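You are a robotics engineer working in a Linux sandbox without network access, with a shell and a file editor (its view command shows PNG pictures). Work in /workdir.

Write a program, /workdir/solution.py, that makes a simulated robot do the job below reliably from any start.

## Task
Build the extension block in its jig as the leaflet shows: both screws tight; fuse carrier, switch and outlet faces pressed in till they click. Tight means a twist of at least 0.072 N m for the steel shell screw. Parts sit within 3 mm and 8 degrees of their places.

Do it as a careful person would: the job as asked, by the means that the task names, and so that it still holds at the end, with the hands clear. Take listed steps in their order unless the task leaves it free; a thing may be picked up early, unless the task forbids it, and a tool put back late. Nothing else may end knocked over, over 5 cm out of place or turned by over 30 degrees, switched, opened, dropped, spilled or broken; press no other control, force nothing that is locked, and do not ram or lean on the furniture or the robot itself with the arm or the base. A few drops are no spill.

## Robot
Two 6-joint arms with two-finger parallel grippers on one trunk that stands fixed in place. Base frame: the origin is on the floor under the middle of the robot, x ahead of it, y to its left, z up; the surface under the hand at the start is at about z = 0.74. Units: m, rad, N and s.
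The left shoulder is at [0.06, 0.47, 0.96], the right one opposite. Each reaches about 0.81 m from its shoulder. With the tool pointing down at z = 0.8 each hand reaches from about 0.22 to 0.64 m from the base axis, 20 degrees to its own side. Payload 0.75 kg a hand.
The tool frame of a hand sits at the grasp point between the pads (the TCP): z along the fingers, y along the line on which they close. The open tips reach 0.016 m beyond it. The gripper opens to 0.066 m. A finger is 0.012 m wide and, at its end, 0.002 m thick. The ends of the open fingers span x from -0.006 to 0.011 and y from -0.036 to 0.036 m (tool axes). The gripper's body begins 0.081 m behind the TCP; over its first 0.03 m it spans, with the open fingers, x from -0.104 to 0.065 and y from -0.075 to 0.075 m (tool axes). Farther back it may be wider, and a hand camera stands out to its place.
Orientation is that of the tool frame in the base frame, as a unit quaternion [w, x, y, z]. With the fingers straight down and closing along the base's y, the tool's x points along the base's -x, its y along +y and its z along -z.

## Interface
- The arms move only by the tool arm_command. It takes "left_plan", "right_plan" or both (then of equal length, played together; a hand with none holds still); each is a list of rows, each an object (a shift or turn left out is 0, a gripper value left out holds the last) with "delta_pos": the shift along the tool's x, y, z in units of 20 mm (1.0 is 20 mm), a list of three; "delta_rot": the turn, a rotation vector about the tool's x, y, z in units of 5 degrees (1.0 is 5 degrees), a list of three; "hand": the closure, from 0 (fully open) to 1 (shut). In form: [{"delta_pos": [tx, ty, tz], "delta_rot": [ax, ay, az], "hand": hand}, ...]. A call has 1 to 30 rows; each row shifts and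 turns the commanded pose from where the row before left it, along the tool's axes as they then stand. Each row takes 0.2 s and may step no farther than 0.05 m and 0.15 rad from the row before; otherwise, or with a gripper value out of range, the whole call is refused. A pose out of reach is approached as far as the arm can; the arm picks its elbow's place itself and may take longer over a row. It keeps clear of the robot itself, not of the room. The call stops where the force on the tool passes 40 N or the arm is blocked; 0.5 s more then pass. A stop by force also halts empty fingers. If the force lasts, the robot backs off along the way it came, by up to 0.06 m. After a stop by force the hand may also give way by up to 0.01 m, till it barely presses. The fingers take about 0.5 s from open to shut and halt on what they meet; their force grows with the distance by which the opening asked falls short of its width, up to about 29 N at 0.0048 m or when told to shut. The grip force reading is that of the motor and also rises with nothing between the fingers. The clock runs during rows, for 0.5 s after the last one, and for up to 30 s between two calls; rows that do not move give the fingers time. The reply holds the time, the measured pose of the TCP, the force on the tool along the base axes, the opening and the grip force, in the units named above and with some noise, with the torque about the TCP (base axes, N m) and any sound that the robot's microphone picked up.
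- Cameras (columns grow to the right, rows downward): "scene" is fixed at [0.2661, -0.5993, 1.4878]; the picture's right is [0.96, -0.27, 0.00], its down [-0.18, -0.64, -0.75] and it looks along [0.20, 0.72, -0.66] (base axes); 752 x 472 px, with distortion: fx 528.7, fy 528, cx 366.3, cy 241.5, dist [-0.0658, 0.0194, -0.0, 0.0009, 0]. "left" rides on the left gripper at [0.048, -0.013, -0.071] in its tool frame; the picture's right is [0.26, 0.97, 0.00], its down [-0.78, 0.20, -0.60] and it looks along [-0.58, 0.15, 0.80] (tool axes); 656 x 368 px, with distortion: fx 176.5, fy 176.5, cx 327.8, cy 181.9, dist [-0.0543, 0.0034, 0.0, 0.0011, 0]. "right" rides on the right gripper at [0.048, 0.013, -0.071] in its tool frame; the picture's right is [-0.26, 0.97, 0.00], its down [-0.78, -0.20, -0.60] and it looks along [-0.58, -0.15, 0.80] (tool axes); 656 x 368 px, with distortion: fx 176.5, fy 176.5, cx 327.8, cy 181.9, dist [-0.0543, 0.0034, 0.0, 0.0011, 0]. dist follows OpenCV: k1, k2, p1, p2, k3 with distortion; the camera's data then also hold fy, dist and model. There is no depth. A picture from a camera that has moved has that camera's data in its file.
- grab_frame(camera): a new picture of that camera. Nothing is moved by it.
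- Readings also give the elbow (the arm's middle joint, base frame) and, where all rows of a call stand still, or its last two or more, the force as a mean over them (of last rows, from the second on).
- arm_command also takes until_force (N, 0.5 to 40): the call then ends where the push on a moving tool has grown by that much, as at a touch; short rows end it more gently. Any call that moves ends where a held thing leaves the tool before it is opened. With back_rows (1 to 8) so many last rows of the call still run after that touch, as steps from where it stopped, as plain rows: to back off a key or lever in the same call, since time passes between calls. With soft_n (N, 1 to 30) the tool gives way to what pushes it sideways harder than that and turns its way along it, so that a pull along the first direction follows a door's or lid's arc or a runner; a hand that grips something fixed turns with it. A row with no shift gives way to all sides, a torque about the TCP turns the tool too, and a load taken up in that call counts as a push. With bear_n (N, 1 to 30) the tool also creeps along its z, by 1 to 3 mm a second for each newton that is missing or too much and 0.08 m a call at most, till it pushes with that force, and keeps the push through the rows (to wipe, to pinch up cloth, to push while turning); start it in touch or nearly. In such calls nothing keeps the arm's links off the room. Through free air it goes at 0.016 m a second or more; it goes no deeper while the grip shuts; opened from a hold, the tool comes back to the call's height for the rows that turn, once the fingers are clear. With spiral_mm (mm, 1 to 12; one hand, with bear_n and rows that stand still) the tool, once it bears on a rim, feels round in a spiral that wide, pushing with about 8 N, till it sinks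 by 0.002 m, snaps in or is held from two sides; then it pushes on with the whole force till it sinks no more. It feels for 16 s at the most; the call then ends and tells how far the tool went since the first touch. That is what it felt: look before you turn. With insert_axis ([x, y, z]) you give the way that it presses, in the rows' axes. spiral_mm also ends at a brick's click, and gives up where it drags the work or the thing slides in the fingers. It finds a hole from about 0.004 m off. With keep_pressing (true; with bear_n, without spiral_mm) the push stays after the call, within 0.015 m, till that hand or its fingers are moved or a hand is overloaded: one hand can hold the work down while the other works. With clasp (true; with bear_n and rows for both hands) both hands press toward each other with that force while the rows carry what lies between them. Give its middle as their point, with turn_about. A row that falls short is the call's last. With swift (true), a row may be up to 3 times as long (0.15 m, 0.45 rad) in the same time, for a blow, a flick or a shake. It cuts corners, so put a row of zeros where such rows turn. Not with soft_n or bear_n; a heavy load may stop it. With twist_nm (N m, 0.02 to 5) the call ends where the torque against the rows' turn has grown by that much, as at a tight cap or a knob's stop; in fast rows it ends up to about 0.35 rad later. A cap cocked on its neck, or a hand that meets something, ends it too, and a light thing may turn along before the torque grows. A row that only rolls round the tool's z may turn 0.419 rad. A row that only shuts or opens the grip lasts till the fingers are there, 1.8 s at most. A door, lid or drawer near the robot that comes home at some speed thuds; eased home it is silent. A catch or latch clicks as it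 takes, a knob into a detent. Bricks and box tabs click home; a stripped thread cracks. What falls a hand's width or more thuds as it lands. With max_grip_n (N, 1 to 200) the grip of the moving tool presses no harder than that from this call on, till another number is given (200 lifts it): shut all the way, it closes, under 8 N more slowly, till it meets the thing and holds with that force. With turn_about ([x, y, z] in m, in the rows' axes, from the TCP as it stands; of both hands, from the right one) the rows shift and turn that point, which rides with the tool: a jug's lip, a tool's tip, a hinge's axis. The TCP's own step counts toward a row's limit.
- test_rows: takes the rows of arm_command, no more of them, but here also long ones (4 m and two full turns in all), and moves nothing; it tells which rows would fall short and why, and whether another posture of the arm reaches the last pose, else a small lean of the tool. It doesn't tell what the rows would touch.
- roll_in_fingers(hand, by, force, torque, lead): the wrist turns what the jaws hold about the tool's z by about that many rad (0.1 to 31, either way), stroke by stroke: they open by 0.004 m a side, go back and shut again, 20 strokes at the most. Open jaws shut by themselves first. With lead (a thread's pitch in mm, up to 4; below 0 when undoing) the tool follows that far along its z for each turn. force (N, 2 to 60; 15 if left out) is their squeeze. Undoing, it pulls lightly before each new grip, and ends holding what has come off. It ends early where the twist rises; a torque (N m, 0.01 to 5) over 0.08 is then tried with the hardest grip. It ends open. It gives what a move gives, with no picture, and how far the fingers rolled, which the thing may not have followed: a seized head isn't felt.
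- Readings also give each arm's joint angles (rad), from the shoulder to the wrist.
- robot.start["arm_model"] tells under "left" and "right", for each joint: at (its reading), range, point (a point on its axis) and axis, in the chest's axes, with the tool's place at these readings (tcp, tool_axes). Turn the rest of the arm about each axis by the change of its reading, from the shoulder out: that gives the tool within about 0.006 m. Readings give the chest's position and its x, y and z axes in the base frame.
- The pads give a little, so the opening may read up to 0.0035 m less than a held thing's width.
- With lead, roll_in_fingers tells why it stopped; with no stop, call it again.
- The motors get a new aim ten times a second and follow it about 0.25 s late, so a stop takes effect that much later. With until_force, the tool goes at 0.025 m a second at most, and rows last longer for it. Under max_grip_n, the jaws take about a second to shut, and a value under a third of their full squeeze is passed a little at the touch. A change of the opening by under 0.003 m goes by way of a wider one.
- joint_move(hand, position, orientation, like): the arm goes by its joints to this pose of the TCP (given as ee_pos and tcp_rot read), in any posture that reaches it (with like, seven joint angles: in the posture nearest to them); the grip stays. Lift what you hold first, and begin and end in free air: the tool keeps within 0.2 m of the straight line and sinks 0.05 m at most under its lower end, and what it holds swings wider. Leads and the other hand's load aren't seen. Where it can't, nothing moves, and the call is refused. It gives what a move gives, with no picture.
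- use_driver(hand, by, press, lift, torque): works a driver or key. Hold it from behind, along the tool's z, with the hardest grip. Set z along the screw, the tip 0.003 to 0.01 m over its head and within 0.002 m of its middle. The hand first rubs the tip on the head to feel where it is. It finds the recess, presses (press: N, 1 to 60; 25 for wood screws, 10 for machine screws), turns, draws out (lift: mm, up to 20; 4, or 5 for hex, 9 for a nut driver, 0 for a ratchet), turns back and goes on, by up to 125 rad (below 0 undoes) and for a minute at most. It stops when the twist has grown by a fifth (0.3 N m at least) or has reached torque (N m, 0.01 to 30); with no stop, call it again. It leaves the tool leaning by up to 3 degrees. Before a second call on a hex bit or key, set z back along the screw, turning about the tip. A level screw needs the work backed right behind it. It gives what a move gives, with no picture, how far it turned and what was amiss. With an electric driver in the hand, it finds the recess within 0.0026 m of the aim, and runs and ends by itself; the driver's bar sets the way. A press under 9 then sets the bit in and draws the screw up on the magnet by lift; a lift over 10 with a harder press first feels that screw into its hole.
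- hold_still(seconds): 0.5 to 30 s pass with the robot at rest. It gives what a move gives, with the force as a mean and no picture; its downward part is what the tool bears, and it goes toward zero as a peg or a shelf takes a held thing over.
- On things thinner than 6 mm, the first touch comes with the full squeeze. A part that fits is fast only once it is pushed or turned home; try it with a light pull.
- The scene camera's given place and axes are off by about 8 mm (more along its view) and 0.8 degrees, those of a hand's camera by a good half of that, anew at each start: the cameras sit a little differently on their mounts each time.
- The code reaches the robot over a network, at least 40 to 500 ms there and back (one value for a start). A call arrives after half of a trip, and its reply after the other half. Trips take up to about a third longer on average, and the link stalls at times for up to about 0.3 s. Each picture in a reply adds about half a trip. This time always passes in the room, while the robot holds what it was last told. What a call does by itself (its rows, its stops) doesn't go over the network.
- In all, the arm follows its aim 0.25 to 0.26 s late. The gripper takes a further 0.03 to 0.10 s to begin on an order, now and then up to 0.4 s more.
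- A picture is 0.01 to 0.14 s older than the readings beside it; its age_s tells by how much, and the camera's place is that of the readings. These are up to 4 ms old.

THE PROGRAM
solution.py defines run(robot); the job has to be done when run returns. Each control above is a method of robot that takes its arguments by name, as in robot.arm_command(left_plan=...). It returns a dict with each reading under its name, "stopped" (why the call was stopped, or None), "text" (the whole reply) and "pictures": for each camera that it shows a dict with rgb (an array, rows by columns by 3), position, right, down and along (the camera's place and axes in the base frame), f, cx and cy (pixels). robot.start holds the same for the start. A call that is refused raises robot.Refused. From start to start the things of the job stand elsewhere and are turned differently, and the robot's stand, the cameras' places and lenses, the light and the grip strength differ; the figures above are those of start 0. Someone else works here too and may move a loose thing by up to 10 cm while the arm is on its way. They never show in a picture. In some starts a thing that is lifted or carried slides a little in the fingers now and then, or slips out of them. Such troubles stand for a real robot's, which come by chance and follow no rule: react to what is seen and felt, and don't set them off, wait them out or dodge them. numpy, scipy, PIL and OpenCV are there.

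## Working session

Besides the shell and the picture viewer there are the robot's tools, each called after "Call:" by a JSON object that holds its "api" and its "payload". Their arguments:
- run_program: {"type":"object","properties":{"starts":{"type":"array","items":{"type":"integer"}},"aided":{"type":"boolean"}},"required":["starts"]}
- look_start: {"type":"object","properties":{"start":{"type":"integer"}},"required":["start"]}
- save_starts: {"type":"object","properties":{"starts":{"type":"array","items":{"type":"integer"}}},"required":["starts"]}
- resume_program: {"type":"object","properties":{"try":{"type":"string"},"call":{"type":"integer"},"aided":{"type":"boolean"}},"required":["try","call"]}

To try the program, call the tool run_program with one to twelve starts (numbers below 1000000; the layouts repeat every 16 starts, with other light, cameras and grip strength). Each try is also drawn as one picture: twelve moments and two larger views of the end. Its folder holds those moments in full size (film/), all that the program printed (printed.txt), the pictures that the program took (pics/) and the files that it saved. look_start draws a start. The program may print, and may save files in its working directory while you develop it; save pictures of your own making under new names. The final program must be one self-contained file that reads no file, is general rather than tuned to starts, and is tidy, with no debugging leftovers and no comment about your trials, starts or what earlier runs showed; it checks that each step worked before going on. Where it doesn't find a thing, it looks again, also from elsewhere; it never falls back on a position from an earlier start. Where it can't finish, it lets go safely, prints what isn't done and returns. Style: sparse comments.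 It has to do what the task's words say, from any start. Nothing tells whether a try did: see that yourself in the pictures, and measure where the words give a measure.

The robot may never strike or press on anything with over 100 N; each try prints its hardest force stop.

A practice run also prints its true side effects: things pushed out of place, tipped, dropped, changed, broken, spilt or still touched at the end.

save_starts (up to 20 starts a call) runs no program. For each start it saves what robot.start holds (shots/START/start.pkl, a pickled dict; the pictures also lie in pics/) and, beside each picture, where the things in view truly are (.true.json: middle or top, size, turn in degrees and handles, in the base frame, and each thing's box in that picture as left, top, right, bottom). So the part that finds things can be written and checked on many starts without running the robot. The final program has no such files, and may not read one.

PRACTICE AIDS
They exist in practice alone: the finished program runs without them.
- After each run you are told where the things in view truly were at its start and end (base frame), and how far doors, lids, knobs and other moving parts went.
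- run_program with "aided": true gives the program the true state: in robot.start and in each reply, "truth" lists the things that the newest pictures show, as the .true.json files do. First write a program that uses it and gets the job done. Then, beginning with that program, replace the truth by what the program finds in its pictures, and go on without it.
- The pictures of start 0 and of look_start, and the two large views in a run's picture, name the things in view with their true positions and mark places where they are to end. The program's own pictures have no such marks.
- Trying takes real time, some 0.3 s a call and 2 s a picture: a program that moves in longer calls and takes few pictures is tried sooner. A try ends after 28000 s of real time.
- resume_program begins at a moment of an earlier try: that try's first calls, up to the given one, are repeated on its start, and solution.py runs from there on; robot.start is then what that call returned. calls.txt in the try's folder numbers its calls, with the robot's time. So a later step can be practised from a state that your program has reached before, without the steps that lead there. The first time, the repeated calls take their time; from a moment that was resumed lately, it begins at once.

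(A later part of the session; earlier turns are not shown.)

```bash
cd /workdir/dev; cat exp4.py aid.py show.py h2.py h6.py build.py dry.py
```

```text
from lib import *
#AID
RNG=np.random.default_rng(1)
class Lab(Board):
    def hover(self,part,plan,height=.008):
        arm=plan.arm; k=part.kind; T=shifted(self.jig@plan.goal,Z*(k.depth+height))@plan.G
        self.go(arm,arm.raised(inverse(arm.side,T),T[2,3]+.02),margin=.012); arm.move(T,step=.005)
        return self.see(part,plan,'hover')
    def see(self,part,plan,tag):
        arm=plan.arm; view=arm.look(); plan.G=self.see_held(part,arm,view,plan.G)
        up=[p for p in self.parts if p.kind is UPPER and p.seat is not None]
        if up: sh=UPPER.shape; f=fit(sh,up[0].T,[masked(view,solids_of([p for p in self.parts if p is not up[0]]))],(1.5,1.5,.7,.3,.3,.4),(4,3,2,1.5)); J=f.T@inv(UPPER.seats[0])
        else: sh=LOWER; f=fit(LOWER,self.jig,[masked(view,solids_of(self.parts))],(1.5,1.5,.7,.3,.3,.4),(4,3,2,1.5),polar=True); J=f.T
        picture(view,[(part.kind.shape,part.T),(sh,f.T)],tag)
        note(tag,'shell',f.score,int(f.count),(gap(self.jig,J)*1e3).round(1),'part in seat',(gap(np.eye(4),inv(J@plan.goal)@part.T)*1e3).round(1))
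        return J@plan.goal
    def where(self,plan,seat): return gap(np.eye(4),inv(seat)@plan.arm.T@inv(plan.G))*1e3
    def peck(self,part,plan,seat):
        arm,d=plan.arm,part.kind.depth; P=lambda z:shifted(seat,Z*z)@plan.G
        arm.move(P(d+.005),step=.002); arm.trim(); arm.move(P(d+.002),step=.0015); arm.trim(); self.pre=self.where(plan,seat)
        arm.move(P(max(d-.006,0)),step=.0015)
    def corner(self,part,plan,seat,tilt=7*DEG):
        arm,k=plan.arm,part.kind; d=k.depth
        s=np.sign(apply(inv(seat),SHOULDER[arm.side])*[1,1,0]); half={STRIP:(48,1),SWITCH:(10,13),FUSE:(6,14),SLEEVE:(7,9),FACE:(12.5,16.5),SCREW:(1.5,1.5),UPPER:(94,25)}[k]
        if k is SLEEVE: s[0]=-1*np.sign(1)
        c=s*np.r_[half,0]*MM; turn=np.array([-s[1],s[0],0])*tilt; back=-s*.0018
        if k is STRIP: turn*=[1.7,.4,0]; back*=[0,.5,0]
        if k is UPPER: turn*=[-.8,0,0]; c*=[0,-1,0]; back*=[0,1,0]
        if k is SCREW: turn*=1.3; back*=.4
        P=lambda share,b,z:seat@nudged(np.eye(4),np.r_[back*b+Z*(d+z),turn*share],c)@plan.G
        F=seat[:3,:3]@(s*[k not in(STRIP,UPPER),1,0])*1.2
        arm.move(P(1,1,.007),step=.004); arm.trim(); arm.move(P(1,1,.002),step=.0015); arm.trim(); self.pre=gap(P(1,1,.002),arm.T)*1e3
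        arm.move(P(1,1,-.0025),step=.0015); a=gap(P(1,0,0),arm.T)*1e3
        path=arm.line(P(1,0,-.003),step=.0008); arm.play(path+path[-1:],force=F); b=gap(P(1,0,0),arm.T)*1e3
        path=[inverse(arm.side,P(1-t,0,-.003-.001*t)) for t in np.linspace(.125,1,8)]; arm.play(path,force=F); c2=gap(P(0,0,0),arm.T)*1e3
        arm.move(P(0,0,-min(d,.007)),step=.001,force=F*.4); note('      corner',a[:3].round(1),b[:3].round(1),c2[:3].round(1))
    def scrub(self,part,plan,seat):
        arm,d=plan.arm,part.kind.depth; P=lambda z:shifted(seat,Z*z)@plan.G
        arm.move(P(d+.005),step=.002); arm.trim(); arm.move(P(d+.002),step=.0015); arm.trim(); self.pre=self.where(plan,seat)
        arm.move(P(d-.003),step=.0015); q=arm.goal; rad=unit((arm.T[:3,3]-SHOULDER[arm.side])*[1,1,0]); tan=np.cross(Z,rad); tr=[]
        for f in (0,.4,-.4,.8,-.8,1.2,-1.2):
            w=self.where(plan,seat); tr.append(w[:3].round(1).tolist())
            if w[2]<d*1e3-1.8: break
            arm.play([q+np.array([0,0,0,0,a,0])*.012 for a in(.5,1,1,0,-1,-1,0,1,1,0,-1,-1,-.5,0)],force=tan*f)
        note('      scrub',*tr); arm.move(P(max(d-.006,0)),step=.0015)
    def spiral(self,part,plan,seat):
        arm,d=plan.arm,part.kind.depth; P=lambda z:shifted(seat,Z*z)@plan.G
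        arm.move(P(d+.005),step=.002); arm.trim(); arm.move(P(d+.001),step=.0015); self.pre=self.where(plan,seat)
        arm.send([arm.aim]*10,bear_n=8,spiral_mm=3,insert_axis=(-arm.T[2,:3]).tolist()); self.resync=True
    def back_up(self,part,plan,seat):
        arm=plan.arm
        if getattr(self,'resync',0):
            self.resync=0
            for _ in range(8):
                if self.where(plan,seat)[2]>part.kind.depth*1e3+3: break
                arm.send([shifted(arm.aim,Z*.004*k) for k in(1,2)])
            T=shifted(arm.read_pose,Z*.012); v=rotvec(T); arm.read(arm.robot.joint_move(hand=arm.side,position=T[:3,3].tolist(),orientation=np.r_[np.cos(norm(v)/2),unit(v)*np.sin(norm(v)/2)].tolist())); arm.aim=T; arm.goal=arm.q; arm.lag*=0
        else: arm.goal=arm.q; T=arm.T; arm.move(shifted(T,Z*(part.kind.depth+.008-self.where(plan,seat)[2]*MM)),step=.003)
    def trial(self,name,part,plan,seat,off):
        t=DEV.robot.now; aim=seat@at(*off); getattr(self,name)(part,plan,aim); w=self.where(plan,seat); ok=w[2]<part.kind.depth*1e3-2.7
        note('TRIAL',part.kind.name,name,np.round(off,1),'OK' if ok else 'no','pre',self.pre.round(1),'end',w.round(1),f'{DEV.robot.now-t:.0f}s'); return ok
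    def seat_part(self,kind,seat,trials):
        loose=[p for p in self.parts if p.kind is kind and p.seat is None]
        plans=[(self.plan_seating(p,seat),p) for p in loose]; plan,part=min(plans,key=lambda e:e[0].cost if e[0] else 99)
        for _ in range(2):
            note('plan',kind.name,plan.cost if plan else None)
            if plan and plan.cost<3.5: break
            rest=self.plan_rest(part,seat=seat); note('  rest',rest.cost if rest else None)
            if plan and (not rest or rest.cost>plan.cost*1.5): break
            self.set_down(part,self.pick(part,lambda:self.plan_rest(part,seat=seat),rest)); plan=self.plan_seating(part,seat)
        plan=self.pick(part,lambda:self.plan_seating(part,seat),plan); arm=plan.arm
        S=self.hover(part,plan); note('q',arm.q,'tilt',np.arccos(-arm.T[2,2])/DEG); ok=False
        for k,name in enumerate(trials+['peck','corner','scrub']*3):
            off=RNG.uniform(-1,1,2) if 0<k<len(trials) else np.zeros(2)
            ok=self.trial(name,part,plan,S,off)
            if k==0 or (ok and k>=len(trials)): self.see(part,plan,'in' if ok else 'rim'); note(DEV.robot.rel(part))
            if ok and k>=len(trials): break
            self.back_up(part,plan,S)
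            if k%3==2 or name=='spiral': S=self.see(part,plan,'again')
        if not ok: raise Trouble('not in')
        if kind is not SCREW: arm.move(S@plan.G,step=.0015)
        for f in (3,6,10,15,20,25)[:6 if kind in(FUSE,SWITCH,FACE) else 2]:
            arm.stay(2,force=-Z*f); note('  press',f,self.where(plan,S).round(1),arm.reply[arm.side+'_ft_force'])
            if 'click' in arm.heard: break
        arm.goal=arm.q; arm.stay(2)
        if kind is SCREW:
            note(DEV.robot.rel(part)); arm.stay(3,opening=.017); arm.goal=arm.q; T=arm.T; arm.move(shifted(T,Z*.03)); arm.load=None; part.held=False; part.seat=seat
            v=arm.look(); part.T=S.copy(); t=min(DEV.robot.get('steel shell screw'),key=lambda t:norm(t['centre']-part.centre)); part.T[2,3]=t['foot_top_z'][0]+self.jig[2,3]-.752; note('released',DEV.robot.rel(part)); picture(v,[(kind.shape,part.T)],'screw')
            R=min([self.jig[:3,:3]@downward(a) for a in(0,np.pi)],key=lambda R:abs(inverse(arm.side,pose(R,T[:3,3]))[5])); T=pose(R,apply(part.T,[0,0,.017])-R@[0,0,.016]); note('q',inverse(arm.side,T))
            self.go(arm,inverse(arm.side,shifted(T,Z*.02)),.02,.01); self.lower(arm,T); note('at',gap(T,arm.T)*1e3)
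            for by in (3,6,12,25):
                r=arm.robot.roll_in_fingers(hand=arm.side,by=by,force=15,torque=.08,lead=1.); arm.read(r); note('rolled',by,(gap(T,arm.T)*1e3).round(1),DEV.robot.rel(part))
            arm.send([shifted(arm.aim,Z*.005*k) for k in range(1,8)]); T=shifted(arm.read_pose,Z*.012); v=rotvec(T); arm.read(arm.robot.joint_move(hand=arm.side,position=T[:3,3].tolist(),orientation=np.r_[np.cos(norm(v)/2),unit(v)*np.sin(norm(v)/2)].tolist())); arm.aim=T; arm.goal=arm.q
        else: self.let_go(part,arm,plan.G); part.T=self.jig@plan.goal; part.seat=seat
        v=arm.look(); picture(v,[(kind.shape,part.T)],'done'); note('done',kind.name,DEV.robot.rel(part))
def run(robot):
    from rec import Rec
    robot=Truth(Rec(robot)); S=Lab(robot); sid=start_id(robot)
    try:
        S.scan(); S.parts=robot.parts(S.jig,S.views); S.bring_near()
        note('board',robot.get('extension block work board'),robot.get('lower block'),S.jig[:3,3])
        for kind in STRIP,SWITCH,FUSE,SLEEVE,UPPER,SCREW,FACE:
            for n,seat in enumerate(kind.seats):
                trials=['peck','corner','corner','scrub','scrub','spiral'] if kind in(STRIP,SLEEVE) else ['peck','corner','scrub'] if kind in(SWITCH,FUSE) else []
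                S.seat_part(kind,seat,trials)
    except Exception: note(traceback.format_exc())
import sys,time,pickle,traceback,os; sys.path.insert(0,'/workdir/dev')
np.set_printoptions(precision=3,suppress=True,linewidth=250)
NAMES={'grey cord sleeve':SLEEVE,'upper block shell':UPPER,'brass contact strip':STRIP,'blue fuse carrier':FUSE,'black mains switch':SWITCH,'steel shell screw':SCREW,'pink outlet face':FACE}
DEV=Record(f=None,robot=None,n=0)
def note(*a):
    if DEV.f is None: DEV.f=open('log.txt','w')
    print(f'[{getattr(DEV.robot,"n",0)} {getattr(DEV.robot,"now",0):.0f}s c{time.process_time():.0f}]',*[round(float(x),2) if isinstance(x,(float,np.floating)) else x for x in a],file=DEV.f,flush=True)
def picture(v,items,tag):
    os.makedirs('dbg',exist_ok=True); w=copy.copy(v); w.cache={}; w.arm=None; w.rgb=None; w.mask=cv2.imencode('.png',v.mask.astype(np.uint8))[1]; w.side=v.arm.side; w.call=getattr(v,'call',DEV.robot.last)
    names={id(k.shape):n for n,k in NAMES.items()}; names[id(LOWER)]='lower'
    pickle.dump((vars(w),[(names.get(id(s)),T) for s,T in items]),open(f'dbg/{w.call:04d}_{tag}.pkl','wb'))
def start_id(robot):
    return min(range(16),key=lambda s:norm(np.array(pickle.load(open(f'/workdir/shots/{s}/start.pkl','rb'))['left_ee_pos'])-robot.start['left_ee_pos']))
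class Truth:
    def __init__(s,robot): s.r=robot; s.start=robot.start; s.Refused=robot.Refused; s.things=[]; s.n=0; s.now=0; s.last=0; s.add(robot.start); DEV.robot=s
    def add(s,r):
        new=r.get('truth') or []; s.now=r.get('time',s.now); s.new=new
        s.things=[t for t in s.things if not any(n['name']==t['name'] and (norm(np.subtract(n['centre'],t['centre']))<.02 or not any(w in t['name'] for w in('face','screw','strip','eye'))) for n in new)]+list(new)
    def __getattr__(s,name):
        def call(**kw):
            r=getattr(s.r,name)(**kw); s.n+=1; s.add(r)
            if name=='grab_frame': s.last=s.n
            tail=r['text'].split('chest axes')[-1].split('\n')[1:] if name!='grab_frame' else []
            if r.get('stopped') or tail: note('   >>',name,r.get('stopped') or '',' '.join(tail)[:400])
            return r
        return call
    def get(s,name): return [t for t in s.things if name in t['name']]
    def jig(s):
        t=s.get('extension block work board')[0]; return at(t['centre'][0]*1e3,t['centre'][1]*1e3,752,t['yaw']*DEG)@at(0,45)
    def rel(s,part):
        "true place of a part relative to the lower shell"
        lo=s.get('lower block shell')[0]; J=at(lo['centre'][0]*1e3,lo['centre'][1]*1e3,752,lo['yaw']*DEG)
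        c=[t for t in s.things if NAMES.get(t['name']) is part.kind]; t=min(c,key=lambda t:norm(t['centre']-part.centre))
        return f"true {(apply(inv(J),t['centre'])*1e3).round(0)} yaw {t['yaw']-lo['yaw']:.0f} tilt {t['tilt']} z {t['foot_top_z']}"
    def parts(s,jig,views):
        G=jig@inv(s.jig()); out=[]
        for t in s.things:
            if t['name'] in NAMES:
                k=NAMES[t['name']]; c=apply(G,t['centre']); R=G[:3,:3]@rot(Z*t['yaw']*DEG)
                if t['tilt']<3: T=pose(R,c-R@k.middle)
                else:
                    Rs=[rot(level(a*DEG)*t['tilt']*DEG)@R for a in range(0,360,15)] if t['tilt']<70 else [rot(Z*a*DEG)@rot(ax*t['tilt']*DEG) for a in range(0,360,15) for ax in ([Y] if k is SCREW else [X,Y,-X] if k is SLEEVE else [X,Y])]
                    vs=sorted([v for v in views if v.sees(c)],key=lambda v:norm(v.T[:3,3]-c))[:5]
                    T=search(k,[pose(Q,c-Q@k.middle) for Q in Rs],vs,lattice((1,1,1),1),(1.5,1.5,1.5,8,8,8),tries=6).T
                out.append(Part(k,T)); note(t['name'],t['centre'],t['tilt'],np.arccos(np.clip(T[2,2],-1,1))/DEG)
        return out
from dbg import *
from rec import *
NAMES={'grey cord sleeve':SLEEVE,'upper block shell':UPPER,'brass contact strip':STRIP,'blue fuse carrier':FUSE,'black mains switch':SWITCH,'steel shell screw':SCREW,'pink outlet face':FACE}
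LOGS={}
def getview(run,call):
    if run not in LOGS: LOGS[run]=calls(run)
    fs=sorted(glob.glob(f'/workdir/runs/{run}/dbg/{call:04d}_*.pkl')); d,items=pickle.load(open(fs[0],'rb'))
    for f in fs[1:]: items+=pickle.load(open(f,'rb'))[1]
    v=View.__new__(View); v.__dict__.update(d); r=unpack(LOGS[run][call][2]); v.rgb=r['pictures'][d['side']]['rgb']; v.mask=cv2.imdecode(d['mask'],0)>0; v.truth=r.get('truth'); v.tag=fs[0].split('_')[-1][:-4]
    return v,[(LOWER if n=='lower' else NAMES[n].shape,T) for n,T in items if n]
if __name__=='__main__':
    ims=[];lab=[]; plain='-p' in sys.argv; full='-f' in sys.argv; args=[a for a in sys.argv[1:] if a[0]!='-']
    for a in args:
        if '_' in a: run=a; continue
        v,items=getview(run,int(a)); ims.append(draw(v,[] if plain else items,size=740 if full else 490,crop=[0,0,656,368] if full else [230,20,430,230] if v.side=='left' else [226,20,426,230],flip=False)); lab.append(f'{a} {v.tag}')
    grid(ims,2 if full else 3,labels=lab)
from dbg import *
from aid import NAMES
def tparts(S,v):
    b=[t for w in S.views[:16] for t in w.truth if t['name']=='extension block work board'][0]
    J=at(b['centre'][0]*1e3,b['centre'][1]*1e3,752,b['yaw']*DEG)@at(0,45); G=S.jig@inv(J); out=[]
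    for t in v.truth:
        if t['name'] in NAMES:
            sh=NAMES[t['name']]; mid=(sh.corners.min(0)+sh.corners.max(0))/2
            out.append(Record(name=t['name'],shape=sh,T=G@pose(rot(Z*t['yaw']*DEG),t['centre'])@pose(p=-mid),tilt=t['tilt'],centre=apply(G,t['centre']),truth=t))
    return out
def nearest(S,v,w):
    return min([p for p in tparts(S,v) if w in p.name],key=lambda p:norm(p.centre-apply(v.tool,[0,0,.03])))
def rect(v,c,half,size=380,up=Z):
    "virtual pinhole camera looking at c"
    z=unit(c-v.T[:3,3]); x=unit(np.cross(z,up)); y=np.cross(z,x); d=norm(c-v.T[:3,3])
    g=(np.arange(size)-size/2+.5)/size*2*half
    P=c+g[None,:,None]*x+g[:,None,None]*y
    im=sample(v.rgb,v.project(P))[...,::-1].astype(float)
    im=(255*np.clip(im/np.percentile(im,99.8),0,1)**.75).astype(np.uint8).copy()
    def pr(Q):
        r=Q-v.T[:3,3]; r=r/(r@z)[...,None]*d
        return np.stack([r@x,r@y],-1)/(2*half)*size+size/2-.5
    return im,pr
def over(im,pr,v,M,T,col=(0,0,255)):
    e=M.edges(T,v)
    for a,b in zip(pr(apply(T,e.points-e.spans*.2)),pr(apply(T,e.points+e.spans*.2))):
        cv2.line(im,tuple((a*16).round().astype(int).tolist()),tuple((b*16).round().astype(int).tolist()),col,1,cv2.LINE_AA,4)
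    return im
if __name__=='__main__':
    ims=[];lab=[]
    for a in sys.argv[1:]:
        s,w,k0,k1,half=a.split(','); S=pickle.load(open(f'S8_{s}.pkl','rb'))
        for k in range(int(k0),int(k1)+1):
            v=S.views[k]; p=nearest(S,v,w); ims.append(rect(v,p.centre,float(half)*MM,300)[0]); lab.append(f'{s}:{k} {p.tilt} {norm(p.centre-v.T[:3,3])*1e3:.0f}')
    grid(ims,5,labels=lab)
from show import *
from ba import observe
from h2 import rect,over
def make(p):
    S=([slab(220,56,6,0,p['rim'])]+[w for x in('p0','p1') for w in walls(p[x],p['ph'],p['ph'],p['pt'],FLOOR,p['pz'])]
     +walls(p['fx'],p['fw'],p['fd'],p['ft'],FLOOR,p['fz'])+walls(p['sx'],p['sw'],p['sd'],p['st'],FLOOR,p['sz'])+walls(p['cx'],p['cw'],p['cd'],p['ct'],FLOOR,p['cz'])
     +[box(p['kx']+x,a*p['ky']+b*(p['kg']+p['kt'])/2,p['kl'],p['kt'],FLOOR,p['kz']) for x in(-p['k1'],-p['k2'],p['k2'],p['k1']) for a in(-1,1) for b in(-1,1)]
     +[box(p['kx']+b*(p['ex']+p['et']/2),a*p['ky'],p['et'],p['ew'],FLOOR,p['ez']) for a in(-1,1) for b in(-1,1)]
     +[box(a*p['tx'],b*p['ty'],p['tl'],p['tt'],FLOOR,p['tz']) for a in(-1,1) for b in(-1,1)])
    return Shape(S,[slab(p['il'],p['iw'],3,FLOOR,20),box(108.5,0,4,p['nw'],p['nz'],20)],step=1.5)
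p=dict(rim=16,p0=-100,p1=79,ph=4.8,pt=2.6,pz=26.6,fx=28,fw=12.8,fd=28.8,ft=2.4,fz=11,sx=56,sw=20.8,sd=26.8,st=2.4,sz=11,cx=97,cw=14.6,cd=18.8,ct=2.4,cz=8,kx=-37,ky=9.5,kg=2.8,kt=2.3,kl=4.6,kz=10,k1=45,k2=15,ex=48.4,et=2.4,ew=7,ez=10,tx=94,ty=23.3,tl=8,tt=2.4,tz=20,il=214,iw=50,nw=13,nz=12)
p0=dict(p); items=[]
for run in('010_start2','010_start4','010_start5','010_start14'):
    fs=sorted(glob.glob(f'/workdir/runs/{run}/dbg/*_hover.pkl')); h=[int(os.path.basename(f)[:4]) for f in fs]; J=[T for s,T in getview(run,h[0])[1] if s is LOWER][0]
    got=[]
    for f in sorted(glob.glob(f'/workdir/runs/{run}/dbg/*.pkl')):
        c=int(os.path.basename(f)[:4])
        if c<h[0]-12 or c>h[3]: continue
        v,it=getview(run,c)
        if v.tag in('in','rim'): continue
        sol=[apply(T,s*MM) for sh,T in it if sh is not LOWER for s in sh.solids]
        if c>h[0]: sol+=[apply(J@STRIP.seats[k],s*MM) for k in range(1+(c>h[1])) for s in STRIP.shape.solids]
        if c>h[2]+10: sol+=[apply(J@SWITCH.seats[0],s*MM) for s in SWITCH.shape.solids]
        v=masked(v,sol); f=fit(LOWER,J,[v],(1.5,1.5,1,.3,.3,.4),(4,3,2,1.5),polar=True)
        if f.count>150 and f.score>.35: got.append([v,f.T,f.T])
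    items+=got[::max(1,len(got)//7)]
for s,ks in((0,range(16,21)),(9,range(21,28)),(3,range(26,33))):
    S=pickle.load(open(f'S8_{s}.pkl','rb'))
    for k in ks:
        v=S.views[k]; f=fit(LOWER,S.jig,[v],(1.5,1.5,1,.3,.3,.4),(4,3,2,1.5),polar=True)
        if f.count>350: items.append([v,f.T,f.T])
print(len(items)); keys=list(p)
from scipy.spatial import cKDTree
for it in range(5):
    M=make(p); A=[];r=[];n=len(keys)+6*len(items); pri=[]; D=[]
    for k in keys:
        N=make(dict(p,**{k:p[k]+.02})); feat=lambda S:np.c_[S.points,abs(unit(S.spans))*.01]
        dd=N.points[cKDTree(feat(N)).query(feat(M))[1]]-M.points; dd-=unit(M.spans)*(dd*unit(M.spans)).sum(1)[:,None]; dd[norm(dd)>1e-4]=0; D.append(dd)
    tree=cKDTree(M.points)
    for i,(v,T,T0) in enumerate(items):
        o=observe(v,M,T,1.5 if it>1 else 2.5,'colour',True); uv=v.project(apply(T,o.P)); J=np.zeros((len(uv),n)); idx=tree.query(o.P)[1]
        for k,dd in enumerate(D): J[:,k]=((v.project(apply(T,o.P+dd[idx]))-uv)*o.n).sum(1)/.02
        for k in range(6): J[:,len(keys)+6*i+k]=((v.project(apply(nudged(T,np.eye(6)[k]*1e-5),o.P))-uv)*o.n).sum(1)*100
        e=o.d-(uv*o.n).sum(1); ww=o.w/np.sqrt(1+(e/.6)**2)/.5; A.append(J*ww[:,None]); r.append(e*ww); pri.append(gap(T0,T)*1e3)
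    sg=np.r_[[.01 if k=='rim' else 1.5 for k in keys],np.tile([1.5,1.5,1.5,4,4,6],len(items))]; cur=np.r_[[p[k]-p0[k] for k in keys],np.concatenate(pri)]
    A=np.vstack(A); H=A.T@A+np.diag(sg**-2); x=np.linalg.solve(H,A.T@np.concatenate(r)-cur/sg**2)
    for k,key in enumerate(keys): p[key]+=x[k]
    for i,m in enumerate(items): m[1]=nudged(m[1],x[len(keys)+6*i:][:6]*1e-3)
print(' '.join(f'{k}={p[k]:.1f}' for k in keys))
M=make(p); ims=[]
for c in((12,0,8),(40,0,8),(92,0,10)):
    c=np.array(c)*MM; best=sorted([m for m in items if m[0].sees(apply(m[1],c+lattice((12,12,0),12))).all()],key=lambda m:norm(m[0].T[:3,3]-apply(m[1],c))*(1+1.5*abs(unit(m[0].T[:3,3]-apply(m[1],c))[2]-.65)))
    for v,T,_ in best[:3:2]:
        im,pr=rect(v,apply(T,c),.03,370); ims+=[im.copy(),over(im,pr,v,M,T)]
grid(ims,4)
import glob,sys
src=''.join(open(f).read() for f in sorted(glob.glob('/workdir/src/[0-9]*.py')))
open('/workdir/dev/lib.py','w').write(src.rstrip()+'\n')
if len(sys.argv)>1:
    extra='' if sys.argv[1]=='final' else '\n\n'+open(f'/workdir/dev/{sys.argv[1]}.py').read().replace('#AID',open('/workdir/dev/aid.py').read()).replace('from lib import *','')
    open('/workdir/solution.py','w').write(src.rstrip()+'\n'+extra)
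import os; os.environ['OMP_NUM_THREADS']='1'
import sys; sys.path.insert(0,'/workdir'); sys.path.insert(0,'/workdir/dev')
import solution, pickle, numpy as np
from solution import *
from scipy.spatial.transform import Rotation as Ro
class Fake:
    Refused=KeyError
    def __init__(s,n):
        s.start=pickle.load(open(f'/workdir/shots/{n}/start.pkl','rb')); s.t=0; s.n=0; s.p=0
        import json; s.start['truth']=list({(t['name'],tuple(t['centre'])):t for c in('scene','left','right') for t in json.load(open(f'/workdir/shots/{n}/pics/000_{c}.true.json'))['things']}.values())
        s.T={h:quaternion_pose(s.start[h+'_ee_pos'],s.start[h+'_tcp_rot']) for h in SHOULDER}; s.w={h:.066 for h in SHOULDER}
        s.M={h:inv(s.T[h])@camera_pose(s.start['pictures'][h]) for h in SHOULDER}
    def reply(s):
        r=dict(s.start,pictures={},stopped=None,time=s.t); s.n+=1
        for h,T in s.T.items(): r[h+'_ee_pos']=T[:3,3].tolist(); r[h+'_tcp_rot']=np.roll(Ro.from_matrix(T[:3,:3]).as_quat(),1).tolist(); r[h+'_gripper_width']=s.w[h]
        return r
    def arm_command(s,**k):
        for h in SHOULDER:
            for r in k.get(h+'_plan',[]):
                assert norm(r['delta_pos'])*.02<=.05 and norm(r['delta_rot'])*5*DEG<=.15
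                s.T[h]=s.T[h]@pose(rot(np.array(r['delta_rot'])*5*DEG),np.array(r['delta_pos'])*.02); s.t+=.2
                if 'hand' in r: s.w[h]=.066*(1-r['hand'])
        s.t+=.5; return s.reply()
    def grab_frame(s,camera):
        r=s.reply(); s.p+=1; p=dict(s.start['pictures'][camera])
        if camera!='scene': C=s.T[camera]@s.M[camera]; p.update(position=C[:3,3].tolist(),right=C[:3,0].tolist(),down=C[:3,1].tolist(),along=C[:3,2].tolist())
        r['pictures']={camera:p}; return r
    def joint_move(s,hand,position,orientation): s.T[hand]=quaternion_pose(position,orientation); return s.reply()
    def hold_still(s,seconds): return s.reply()
    def roll_in_fingers(s,**k): return s.reply()
def fake_scan(S):
    t=[t for t in S.arms['left'].robot.start['truth'] if t['name']=='extension block work board'][0]
    S.jig=S.home=at(t['centre'][0]*1e3,t['centre'][1]*1e3,752,t['yaw']*DEG)@at(0,45)
    for a in S.arms.values(): a.view(); S.go(a,inverse(a.side,PARKED[a.side]))
if __name__=='__main__':
    Survey.scan=fake_scan
    os.chdir('/tmp'); f=Fake(int(sys.argv[1])); solution.run(f); print('time',f.t,'calls',f.n,'pics',f.p)
```

```bash
cd /workdir/dev; sed -i 's/^from aid import NAMES/from show import NAMES/; s/sh=NAMES\[t\[.name.\]\];/sh=NAMES[t["name"]].shape;/' h2.py; time python3 h6.py; cat dbg.py rec.py
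```

```text
46
rim=16.0 p0=-99.6 p1=79.0 ph=4.7 pt=2.8 pz=26.5 fx=28.2 fw=12.4 fd=28.3 ft=2.8 fz=9.9 sx=56.0 sw=20.5 sd=26.3 st=2.8 sz=9.7 cx=96.8 cw=14.4 cd=18.6 ct=2.6 cz=7.2 kx=-36.8 ky=9.5 kg=2.4 kt=2.5 kl=4.7 kz=9.2 k1=44.9 k2=16.0 ex=47.7 et=2.5 ew=6.0 ez=9.5 tx=93.9 ty=23.2 tl=8.2 tt=2.5 tz=20.1 il=213.5 iw=49.6 nw=12.7 nz=11.9
import os; os.environ.setdefault('OMP_NUM_THREADS','1')
from lib import *
import pickle, json, glob, time, sys
np.set_printoptions(precision=3,suppress=True,linewidth=200)
def shot(s): return pickle.load(open(f'/workdir/shots/{s}/start.pkl','rb'))
def draw(v,items,size=400,crop=None,pad=14,flip=True,mask=False):
    pts=[]
    for M,T in items:
        e=M.edges(T,v)
        if len(e.points): pts.append((v.project(apply(T,e.points-e.spans*.22)),v.project(apply(T,e.points+e.spans*.22))))
    h,w=v.rgb.shape[:2]
    if crop is None:
        if pts: a=np.vstack([q[0] for q in pts]); crop=[int(max(0,a[:,0].min()-pad)),int(max(0,a[:,1].min()-pad)),int(min(w,a[:,0].max()+pad)),int(min(h,a[:,1].max()+pad))]
        else: crop=[0,0,w,h]
    im=v.rgb[...,::-1].copy()
    if mask: im[cv2.morphologyEx(v.mask.astype(np.uint8),cv2.MORPH_GRADIENT,np.ones((2,2),np.uint8))>0]=(255,0,255)
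    im=im[crop[1]:crop[3],crop[0]:crop[2]]; sc=size/max(im.shape[:2])
    im=(255*np.clip(im/np.percentile(im,99.7),0,1)**0.8).astype(np.uint8)
    im=cv2.resize(im,None,fx=sc,fy=sc,interpolation=cv2.INTER_CUBIC)
    for k,(A,B) in enumerate(pts):
        for a,b in zip(A,B):
            f=lambda u:tuple((((u-crop[:2]+.5)*sc-.5)*16).round().astype(int).tolist())
            cv2.line(im,f(a),f(b),[(0,0,255),(0,255,0),(255,128,0),(0,255,255),(255,0,255)][k%5],1,cv2.LINE_AA,4)
    return im[::-1,::-1].copy() if flip else im
def grid(ims,cols,out='/workdir/v/a.png',labels=None):
    h=max(i.shape[0] for i in ims); w=max(i.shape[1] for i in ims); rows=(len(ims)+cols-1)//cols
    W=np.zeros((rows*h,cols*w,3),np.uint8)
    for k,i in enumerate(ims):
        W[k//cols*h:k//cols*h+i.shape[0],k%cols*w:k%cols*w+i.shape[1]]=i
        if labels is not None: cv2.putText(W,str(labels[k]),(k%cols*w+3,k//cols*h+14),0,0.5,(0,255,255),1)
    cv2.imwrite(out,W)
"""dev: records every call of a run; replays it offline"""
import pickle,os,time,copy,glob,cv2
class Rec:
    def __init__(s,robot):
        s.r=robot; s.start=robot.start; s.Refused=robot.Refused; s.n=0; s.f=open('calls.pkl','wb'); s.put('start',{},robot.start); s.t=time.process_time()
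    def put(s,name,kw,r):
        r=dict(r)
        if r.get('pictures'): r['pictures']={k:dict(p,rgb=cv2.imencode('.png',p['rgb'])[1]) for k,p in r['pictures'].items()}
        pickle.dump((name,kw,r),s.f); s.f.flush()
    def __getattr__(s,name):
        def call(**kw):
            r=getattr(s.r,name)(**kw); s.n+=1; s.put(name,kw,r); return r
        return call
    def __reduce__(s): return (str,('robot',))
def calls(run):
    f=open(f'/workdir/runs/{run}/calls.pkl','rb'); out=[]
    while True:
        try: out.append(pickle.load(f))
        except (EOFError,pickle.UnpicklingError): return out
def unpack(r):
    if r.get('pictures'): r=dict(r,pictures={k:dict(p,rgb=cv2.imdecode(p['rgb'],1)) for k,p in r['pictures'].items()})
    return r
class End(BaseException): pass
class Replay:
    Refused=KeyError
    def __init__(s,run,stop=10**9): s.L=calls(run); s.start=unpack(s.L[0][2]); s.n=0; s.stop=stop
    def __getattr__(s,name):
        if name.startswith('__'): raise AttributeError(name)
        def call(**kw):
            s.n+=1
            if s.n>=min(len(s.L),s.stop): raise End('end')
            if s.L[s.n][0]!=name or set(kw)!=set(s.L[s.n][1]): raise End(f'diverged at {s.n}: {name} vs {s.L[s.n][0]}')
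            return unpack(s.L[s.n][2])
        return call
    def __reduce__(s): return (str,('robot',))
real	1m20.339s
user	1m14.663s
sys	0m2.382s
```

```bash
cd /workdir/runs/010_start4; grep -v slide log.txt | cut -c1-260 | sed -n 14,400p | head -150
```

```text
[40 114s c32]   at [-0.2  1.7  1.3  5.6 -0.6 -1.6]
[41 116s c32]   width 29.6 [-0.2  1.2  0.3  7.5  0.2 -1.5]
[43 118s c32] held cord sleeve 0.33 [-0.3 -0.2  1.8  0.9 89.9 -7.7]
[48 130s c32] set down cord sleeve [ -28.6 -270.   -12.2] [ 0.9  1.7  1.1 -0.7 -2.2  0.4]
[53 148s c38] refit fuse carrier 0.61 [-0.1 -0.   0.2  0.  -0.1  3. ]
[53 148s c38] pick fuse carrier right cost 3.11 tilt 22.5 q [ 0.486  0.867  1.247 -0.464  0.983 -1.555]
[56 153s c38]   at [ 0.1  0.2  3.   4.7 -4.7 -1.2]
[57 155s c38]   width 26.8 [ 0.8  0.9  3.5  4.2 -8.7  3. ]
[59 157s c38] held fuse carrier 0.65 [ -3.3   0.   -1.7  -0.  -94.8  -2.3]
[64 172s c39] set down fuse carrier [140.  -70.   -0.2] [0.2 0.7 1.4 3.  2.  1.3]
[70 197s c45] refit outlet face 0.68 [ -1.2  -2.    0.4   0.1  -6.2 -10.8]
[70 197s c45] pick outlet face left cost 0.32 tilt 0.36 q [-0.92   0.739  1.486  0.006  0.913  2.242]
[73 202s c45]   at [ 1.1 -1.5  1.4 -5.7 -4.1  1. ]
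[74 204s c45]   width 37.9 [ 0.7 -2.1  1.2 -3.9  2.1  0.7]
[76 206s c45] held outlet face 0.44 [ 1.9  0.1 -1.1 -3.7 10.2 -0.2]
[81 224s c45] set down outlet face [-160.  -90.    0.] [ 0.1 -1.6  1.1 -4.   0.1 -1. ]
[90 244s c47] handle left 0.16 [-248.4    0.    17. ] 14.8 [ 0.3 -0.5 -0.2 -0.2 -3.6 -1.9]
[96 259s c47] handle right 0.19 [182.218 -33.     17.044] 27.8 [-0.   0.2 -0.1 -0.9  0.8 -3. ]
[131 329s c49] jig 0.49 [ 0.5  0.1  1.5 -0.4  3.1 -1.9]
[131 329s c49] board [{'name': 'extension block work board', 'centre': [0.425, 0.02, 0.775], 'size': [0.536, 0.25, 0.07], 'yaw': -90.0, 'tilt': 0, 'foot_top_z': [0.74, 0.81]}] [{'name': 'lower block shell', 'centre': [0.471, 0.02, 0.765], 'size': [0.22, 0.056,
[131 329s c49] plan contact strip 0.46
[135 343s c50] refit contact strip 0.71 [-1.5 -0.6 -0.1  0.   1.7  3.5]
[135 343s c50] pick contact strip left cost 0.46 tilt 7.5 q [-0.447  0.743  1.419 -0.148  0.929 -1.937]
[138 348s c50]   at [ 0.4 -0.7  0.5 -7.  -2.7  1.6]
[139 350s c50]   width 2.6 [ 0.6  0.8 -0.3  0.2 -4.1 -1.1]
[141 352s c50] held contact strip 0.54 [ -0.8   0.2  -0.3   3.1 -59.2   7.3]
[144 358s c51] held contact strip 0.6 [ 0.4 -0.  -0.1  3.3 61.6 -6.3]
[144 358s c51] hover shell 0.54 317 [-0.7 -1.1  0.5  2.  -0.2 -0.5] part in seat [  1.1  -0.1  14.7  -0.1 -69.    7.3]
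[144 358s c51] q [-0.723  0.931  0.986 -0.16   1.099 -2.239] tilt 11.09
[147 363s c51] TRIAL contact strip peck [0. 0.] no pre [ 1.7  0.6  8.9 -0.1  1.  -4.6] end [ 2.   1.7  3.7  3.9 -8.5  5.4] 5s
[148 363s c51] held contact strip 0.49 [ 1.  -0.  -0.5  2.8 75.5 -0.4]
[148 363s c51] rim shell 0.54 298 [-0.6 -0.8  0.4  1.2 -1.2 -0.8] part in seat [  3.1   0.2   4.1   4.1 -85.3   5.6]
[148 363s c51] true [-35.   9.  16.] yaw 0 tilt 4 z [0.755, 0.781]
[155 375s c51]       corner [ 2.1 -0.4 -0.2] [-1.7 -2.6 -1.7] [-5.3 -4.5 -4.7]
[155 375s c51] TRIAL contact strip corner [0.  0.9] OK pre [-0.4  1.   0.5 -2.2 -1.7 -2.6] end [ 5.  -3.7  1.6 -6.  -3.  -6.4] 10s
[162 387s c51]       corner [ 1.8 -1.2 -0.5] [-0.9 -1.5 -2.6] [-1.  -3.2 -0.3]
[162 387s c51] TRIAL contact strip corner [-0.7  0.9] no pre [-0.   0.1  1.1 -1.3 -2.4  4.5] end [ 3.1  1.   5.6 -0.1 -6.2 -6.7] 10s
[164 388s c51] held contact strip 0.55 [-0.4  0.2  2.9  3.8 -3.2  8.5]
[164 388s c51] again shell 0.54 290 [-1.2 -0.4  0.7  2.3  0.2  4.3] part in seat [  1.9  -0.9  10.2  -3.8   0.2 -20.5]
[167 393s c51]       scrub [-1.0, 1.2, 3.9]
[168 395s c51] TRIAL contact strip scrub [-0.4 -0.2] OK pre [ 0.  -0.3  8.5 -0.7 -1.4  4.4] end [-2.2  1.7  1.   7.1  2.8 -7.2] 6s
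[173 404s c51]       scrub [1.1, -1.7, 5.4] [-0.2, -3.1, 0.2]
[174 406s c51] TRIAL contact strip scrub [ 0.7 -0.2] OK pre [ 0.6 -1.2  6.7 -2.2  0.1  4.2] end [ -0.3  -3.1  -0.8  -7.3  11.  -12.6] 10s
[178 429s c51] TRIAL contact strip spiral [ 0.1 -0.9] OK pre [-1.8 -2.   3.8 -7.7  2.9  4.7] end [  2.3  -2.9  -4.   12.3 -26.2  -6.9] 21s
[186 437s c52] held contact strip 0.59 [ -1.4   0.2   0.6   3.5 -95.3   8.1]
[186 437s c52] again shell 0.46 235 [-1.   0.2  0.8  0.1 -1.3  0.8] part in seat [-13.7 -18.6  13.8 -45.7 125.8 -12.4]
[189 445s c52] TRIAL contact strip peck [0. 0.] OK pre [-0.8 -2.8  5.2 -7.1  0.1 -2.5] end [-0.1 -1.7  2.9 -3.2  1.8  0.7] 8s
[190 445s c52] held contact strip 0.52 [  -1.1    0.3    2.3    1.4 -104.6  -17.5]
[190 445s c52] in shell 0.54 287 [ -0.8  -0.3   0.5   0.2   0.9 -11.9] part in seat [ -1.3  -3.8   0.7  -7.6 104.3  28.7]
[190 445s c52] true [-37.   6.  20.] yaw 3 tilt 4 z [0.759, 0.785]
[192 448s c52]   press 3 [ 1.6 -3.5 -1.5 -1.2  3.1 -5.5] [7.2, -8.6, -2.3]
[193 449s c52]   press 6 [ 1.4 -3.6 -1.6 -1.2  3.1 -5.4] [4.3, -5.4, 0.8]
[197 454s c52] done contact strip true [-37.   2.   9.] yaw 0 tilt 57 z [0.754, 0.767]
[197 454s c52] plan contact strip 0.36
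[199 458s c53] refit contact strip 0.68 [-1.4 -0.2  0.1  0.1 -0.3  3.2]
[199 458s c53] pick contact strip left cost 0.36 tilt 0.02 q [-0.536  0.676  1.543  0.     0.923 -2.112]
[202 462s c53]   at [ 0.2  0.2  0.5 -0.5  0.6  2.3]
[203 464s c53]   width 2.8 [ 0.6  0.4  0.   1.2 -3.6 -0.4]
[205 466s c53] held contact strip 0.56 [ 0.3  0.2 -1.1  1.4 -6.3  0.4]
[208 472s c53] held contact strip 0.67 [-0.  -0.   0.3  5.1 -0.2 -0.9]
[208 472s c53] hover shell 0.51 229 [ -1.1  -0.1   0.6   1.4   0.7 -11.4] part in seat [ -1.   -7.2   2.9 -12.6   8.2  12.1]
[208 472s c53] q [-0.801  0.995  0.888 -0.006  1.273 -2.372] tilt 0.89
[211 478s c53] TRIAL contact strip peck [0. 0.] OK pre [-0.8 -1.5  7.8 -4.7  9.9 -6.4] end [-0.6  0.9  0.3  5.9 -5.1  1.2] 6s
[212 478s c53] held contact strip 0.61 [-0.3  0.1  1.1 -1.4 -8.7 -4.1]
[212 478s c53] in shell 0.51 199 [-1.4  0.1  0.4  1.5 -0.3 -6. ] part in seat [-1.1 -0.1 -0.7  0.3  1.3 -0.8]
[212 478s c53] true [-38.  -9.  12.] yaw 0 tilt 0 z [0.755, 0.774]
[219 490s c53]       corner [ 0.9  0.5 -3.5] [ 0.2 -1.2 -3.7] [-1.6 -2.1 -0.5]
[219 490s c53] TRIAL contact strip corner [0.5 0.1] no pre [-0.7  1.2 -1.1 -0.6  2.3  4. ] end [  5.2   1.1   4.6   8.9 -12.1  -3.7] 10s
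[226 502s c54]       corner [ 0.5  0.5 -2.4] [-0.  -0.9 -2.4] [-1.4 -1.4 -1. ]
[226 502s c54] TRIAL contact strip corner [-0.3  0.6] no pre [-0.1  1.  -0.5  4.3  0.4 -5.6] end [ 1.6  0.1  4.6  1.8 -5.3 -3.7] 9s
[228 503s c54] held contact strip 0.59 [  -1.9    0.1    1.3    9.  -105.9   16.1]
[228 503s c54] again shell 0.54 235 [-1.3 -0.6  0.7  0.8 -0.8  1.7] part in seat [ -1.5   0.4  13.2   9.5  98.2 -32.8]
[231 508s c54]       scrub [-0.5, 0.8, 4.3]
[232 510s c54] TRIAL contact strip scrub [-0.4 -0.1] OK pre [ 2.   0.9 11.9  1.2 -3.8  2.3] end [ -0.1   1.2   2.2   4.8 -12.1   4.4] 7s
[236 516s c54]       scrub [1.7, 0.8, 3.6]
[237 517s c54] TRIAL contact strip scrub [-0.7 -0.2] OK pre [-0.9 -0.6  7.5 -4.3  4.5  0.9] end [ 0.9  0.5  1.8  4.9 -9.2 -0. ] 6s
[241 540s c54] TRIAL contact strip spiral [-0.6 -0.5] OK pre [ 2.   2.6  7.7 11.8 -7.7 -0.2] end [  1.7   2.9  -0.3   8.1 -17.  -18.1] 21s
[248 547s c54] held contact strip 0.55 [-0.6  0.1 -0.2  2.9 -5.   4.4]
[248 547s c54] again shell 0.5 232 [-1.7  0.   0.3 -0.4 -2.7  0.5] part in seat [ -9.9  -7.3  12.4 -36.7  33.3 -20.8]
[251 554s c54] TRIAL contact strip peck [0. 0.] OK pre [ 0.8 -2.2  6.3 -4.8 -3.6 -7.1] end [ 2.4 -1.7  3.   0.5 -0.2 -3.7] 7s
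[252 554s c54] held contact strip 0.53 [  -0.4   -0.2   -3.3   -6.1 -106.5  -19.9]
[252 554s c54] in shell 0.52 269 [-0.5 -0.8  0.4  1.8  0.6 -2.4] part in seat [  0.8  -4.    6.1  -9.  101.3  17.4]
[252 554s c54] true [-35. -13.  19.] yaw 2 tilt 2 z [0.76, 0.782]
[254 557s c54]   press 3 [ 3.2 -3.   1.2  2.1 -3.6 -4.2] [8.7, -10.0, -1.1]
[255 558s c54]   press 6 [ 1.5 -3.1  0.1  2.   2.1 -4.2] [6.1, -7.3, 1.9]
[259 563s c55] done contact strip true [-38. -17.   8.] yaw 0 tilt 59 z [0.754, 0.767]
[259 563s c55] plan switch 0.1
[262 575s c55] refit switch 0.58 [ 2.1 -0.8 -0.5 -0.8  1.8  9.4]
[262 575s c55] pick switch right cost 0.1 tilt 7.41 q [ 0.678  1.046  0.803 -0.1    1.206 -2.304]
[265 580s c55]   at [ 0.5 -1.4 -1.5 -3.1  2.  -6.8]
[266 582s c55]   width 24.9 [ 0.5 -0.8 -1.4 -1.1 -0.2 -8.6]
[268 584s c56] held switch 0.48 [ -1.4  -0.1   0.3  -6.8 -30.2   8. ]
[272 600s c56] held switch 0.58 [  -7.8    0.3    4.5    2.2 -162.2    3.5]
[272 600s c56] hover shell 0.47 450 [-0.5  1.   1.  -0.8  0.8  3.2] part in seat [   5.5    0.8   11.6    3.6 -156.2   -8.6]
[272 600s c56] q [0.772 0.983 0.859 0.131 1.185 2.3  ] tilt 9.64
[275 605s c56] TRIAL switch peck [0. 0.] OK pre [ 0.7 -0.9 10.  -4.4 -0.5 -2.4] end [ 0.1 -1.4  0.9 -2.2 -1.8  3.2] 6s
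[276 605s c56] held switch 0.65 [  -4.8    0.1    2.1    3.4 -118.8   -7.2]
[276 605s c56] in shell 0.44 479 [-0.5  1.1  0.8 -0.7  3.7  3.2] part in seat [   3.8   -1.    -2.5    2.2 -122.5   11. ]
[276 605s c56] true [52. -1. 27.] yaw 0 tilt 10 z [0.761, 0.797]
[283 618s c57]       corner [ 1.9  1.9 -2. ] [-1.7 -0.2 -5.5] [-2.2 -1.  -5.9]
[283 618s c57] TRIAL switch corner [ 0.5 -0.4] OK pre [ 0.5 -1.3  0.8 -1.8 -3.6 -1.9] end [-2.5  1.1  2.4  8.9  9.3 -1.8] 10s
[287 624s c57]       scrub [-0.2, 0.2, 4.1]
[288 626s c57] TRIAL switch scrub [-0.  1.] OK pre [ 0.9 -1.3  9.1 -8.3 -5.1 -1.3] end [-0.3  1.   0.8 -0.3 -0.9  3. ] 6s
[290 628s c57] held switch 0.67 [-0.5 -0.1  0.4  2.3 -9.7  1.9]
[290 628s c57] again shell 0.42 501 [-0.4  1.2  0.7 -3.7  0.5  2.1] part in seat [  0.2   1.1  12.6  -3.4 -10.6   8.6]
[293 633s c57] TRIAL switch peck [0. 0.] OK pre [-1.5 -1.2  7.5  4.1  5.2  4.6] end [-1.9  1.4  4.1  6.3  6.6 -4.5] 5s
[294 633s c57] held switch 0.7 [-0.1 -0.1  0.1  1.6 -3.2  2.5]
[294 633s c57] in shell 0.42 501 [-0.5  1.   0.9 -1.7  0.6  2.2] part in seat [-2.   2.3  4.2  6.  -0.3 -7.3]
[294 633s c57] true [50.  2. 35.] yaw 0 tilt 18 z [0.769, 0.806]
[296 636s c57]   press 3 [ 1.1 -2.2 -3.5 -5.7 -3.6 -2.3] [0.7, 1.5, 3.6]
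[297 637s c57]   press 6 [ 1.4 -1.6 -4.2 -4.  -1.9 -1.2] [-0.7, 0.6, 7.3]
[298 638s c57]   press 10 [ 4.  -0.9 -7.5 -4.8 -8.  -3.8] [1.8, 2.6, 9.1]
[299 640s c57]   press 15 [  5.   -0.9  -8.2  -8.2 -10.8  -6. ] [-1.5, -2.5, 16.6]
[300 641s c57]   press 20 [  7.7  -0.5 -11.3  -8.7 -18.   -1.5] [0.6, -1.1, 21.2]
[301 642s c57]   press 25 [  8.4   0.1 -11.6  -9.3 -20.7  -4.3] [-2.6, -3.7, 29.3]
[305 648s c57] done switch true [59.  1. 21.] yaw -1 tilt 25 z [0.754, 0.792]
[305 648s c58] plan fuse carrier 0.41
[307 656s c58] refit fuse carrier 0.62 [ 8.  -1.2  0.1 -0.1  0.6 21.2]
[307 656s c58] pick fuse carrier right cost 0.41 tilt 15.03 q [0.713 0.874 1.164 0.172 1.312 0.629]
[310 661s c58]   at [-0.7  0.3 -0.7  1.1  6.6 -1.8]
[311 663s c58]   width 26.8 [-0.4  0.6 -1.2  3.1  4.7 -2.1]
[313 665s c58] held fuse carrier 0.49 [-0.5 -0.2  0.5 -2.8 15.5 11.1]
[316 674s c58] held fuse carrier 0.54 [-1.1 -0.7  2.  -4.2  4.7 13.1]
[316 674s c59] hover shell 0.43 455 [-0.1  1.2  1.2 -3.1  0.6 -0.3] part in seat [  0.5   0.1  15.3  -8.1 -11.  -15.1]
[316 674s c59] q [0.786 1.016 0.805 0.194 1.14  2.281] tilt 14.7
[319 679s c59] TRIAL fuse carrier peck [0. 0.] OK pre [ 1.   0.3  9.   2.4  6.7 -0.4] end [ 1.8 -0.6  2.7 -0.4 -4.7  0.9] 6s
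[320 679s c59] held fuse carrier 0.62 [-0.  -0.4  2.8 -2.8 43.1  0.5]
[320 679s c59] in shell 0.42 437 [-0.4  1.4  1.  -2.9  1.4 -0.2] part in seat [  3.1  -0.8   0.6  -5.1 -48.5  -0.2]
[320 679s c59] true [24.  2. 25.] yaw 180 tilt 1 z [0.762, 0.792]
[327 693s c59]       corner [ 2.5  2.7 -1.8] [-0.3 -0.7 -6.1] [-1.  -0.9 -6. ]
[327 693s c59] TRIAL fuse carrier corner [0.9 0.4] OK pre [-1.8 -0.4  0.5  3.8  0.5  0.6] end [ 0.8  0.3 -0.1  1.6  2.  -0.5] 10s
[331 698s c59]       scrub [-1.0, -1.2, 4.3]
[332 700s c59] TRIAL fuse carrier scrub [ 0.1 -0.4] OK pre [ 0.5  0.5  7.6  1.4 -3.6  2.2] end [-1.1 -1.8  0.4 -0.9 -0.8 -3.5] 5s
[334 702s c59] held fuse carrier 0.58 [ -0.6   1.2  -0.1  -1.3 -19.9   3.2]
[334 702s c59] again shell 0.43 465 [ 0.4  1.   1.  -1.5  1.6  0.9] part in seat [-2.2 -2.9 15.9 -2.8 24.2 -8.9]
[337 707s c59] TRIAL fuse carrier peck [0. 0.] OK pre [ 1.2  0.5 10.7  1.8 -2.   3.8] end [-1.  -0.1 -0.2 -2.2  4.9  0.9] 6s
[338 707s c59] held fuse carrier 0.62 [-1.8 -0.1  3.7  5.2 -1.  -6.1]
[338 707s c59] in shell 0.43 435 [ 0.2  1.5  0.9 -3.9  0.8  2.4] part in seat [-2.2 -0.6 -4.3  1.5  3.6  6.9]
[338 707s c59] true [28. -0. 24.] yaw 181 tilt 3 z [0.761, 0.791]
[340 710s c59]   press 3 [-3.   0.9 -4.2  4.2 13.2 -4.5] [1.8, 2.0, -2.6]
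[341 712s c59]   press 6 [-3.3  1.5 -4.2  5.4 17.6 -3. ] [-5.9, -6.5, -0.6]
[342 713s c59]   press 10 [-3.4  2.5 -5.8  4.  21.8 -3.1] [-10.2, -10.8, 1.6]
[343 714s c59]    >> arm_command  heard: snap
[343 714s c59]   press 15 [-3.2  2.4 -9.5  2.6 20.3 -3.2] [6.1, 7.3, 4.3]
[344 715s c59]   press 20 [ -2.5   1.9 -10.2   1.2  18.9  -3.3] [5.7, 5.6, 12.1]
[345 717s c59]   press 25 [ -2.5   1.8 -10.3   1.2  16.1  -3.3] [10.3, 12.1, 18.1]
[349 722s c60] done fuse carrier true [28. -0. 18.] yaw 180 tilt 0 z [0.755, 0.785]
[349 722s c60] plan cord sleeve 0.72
[352 733s c60] refit cord sleeve 0.42 [  0.8   0.    0.2  -0.8  -0.8 -18.9]
[352 733s c60] pick cord sleeve right cost 0.72 tilt 0.06 q [ 1.154  0.921  1.105 -0.001  1.116 -0.401]
```

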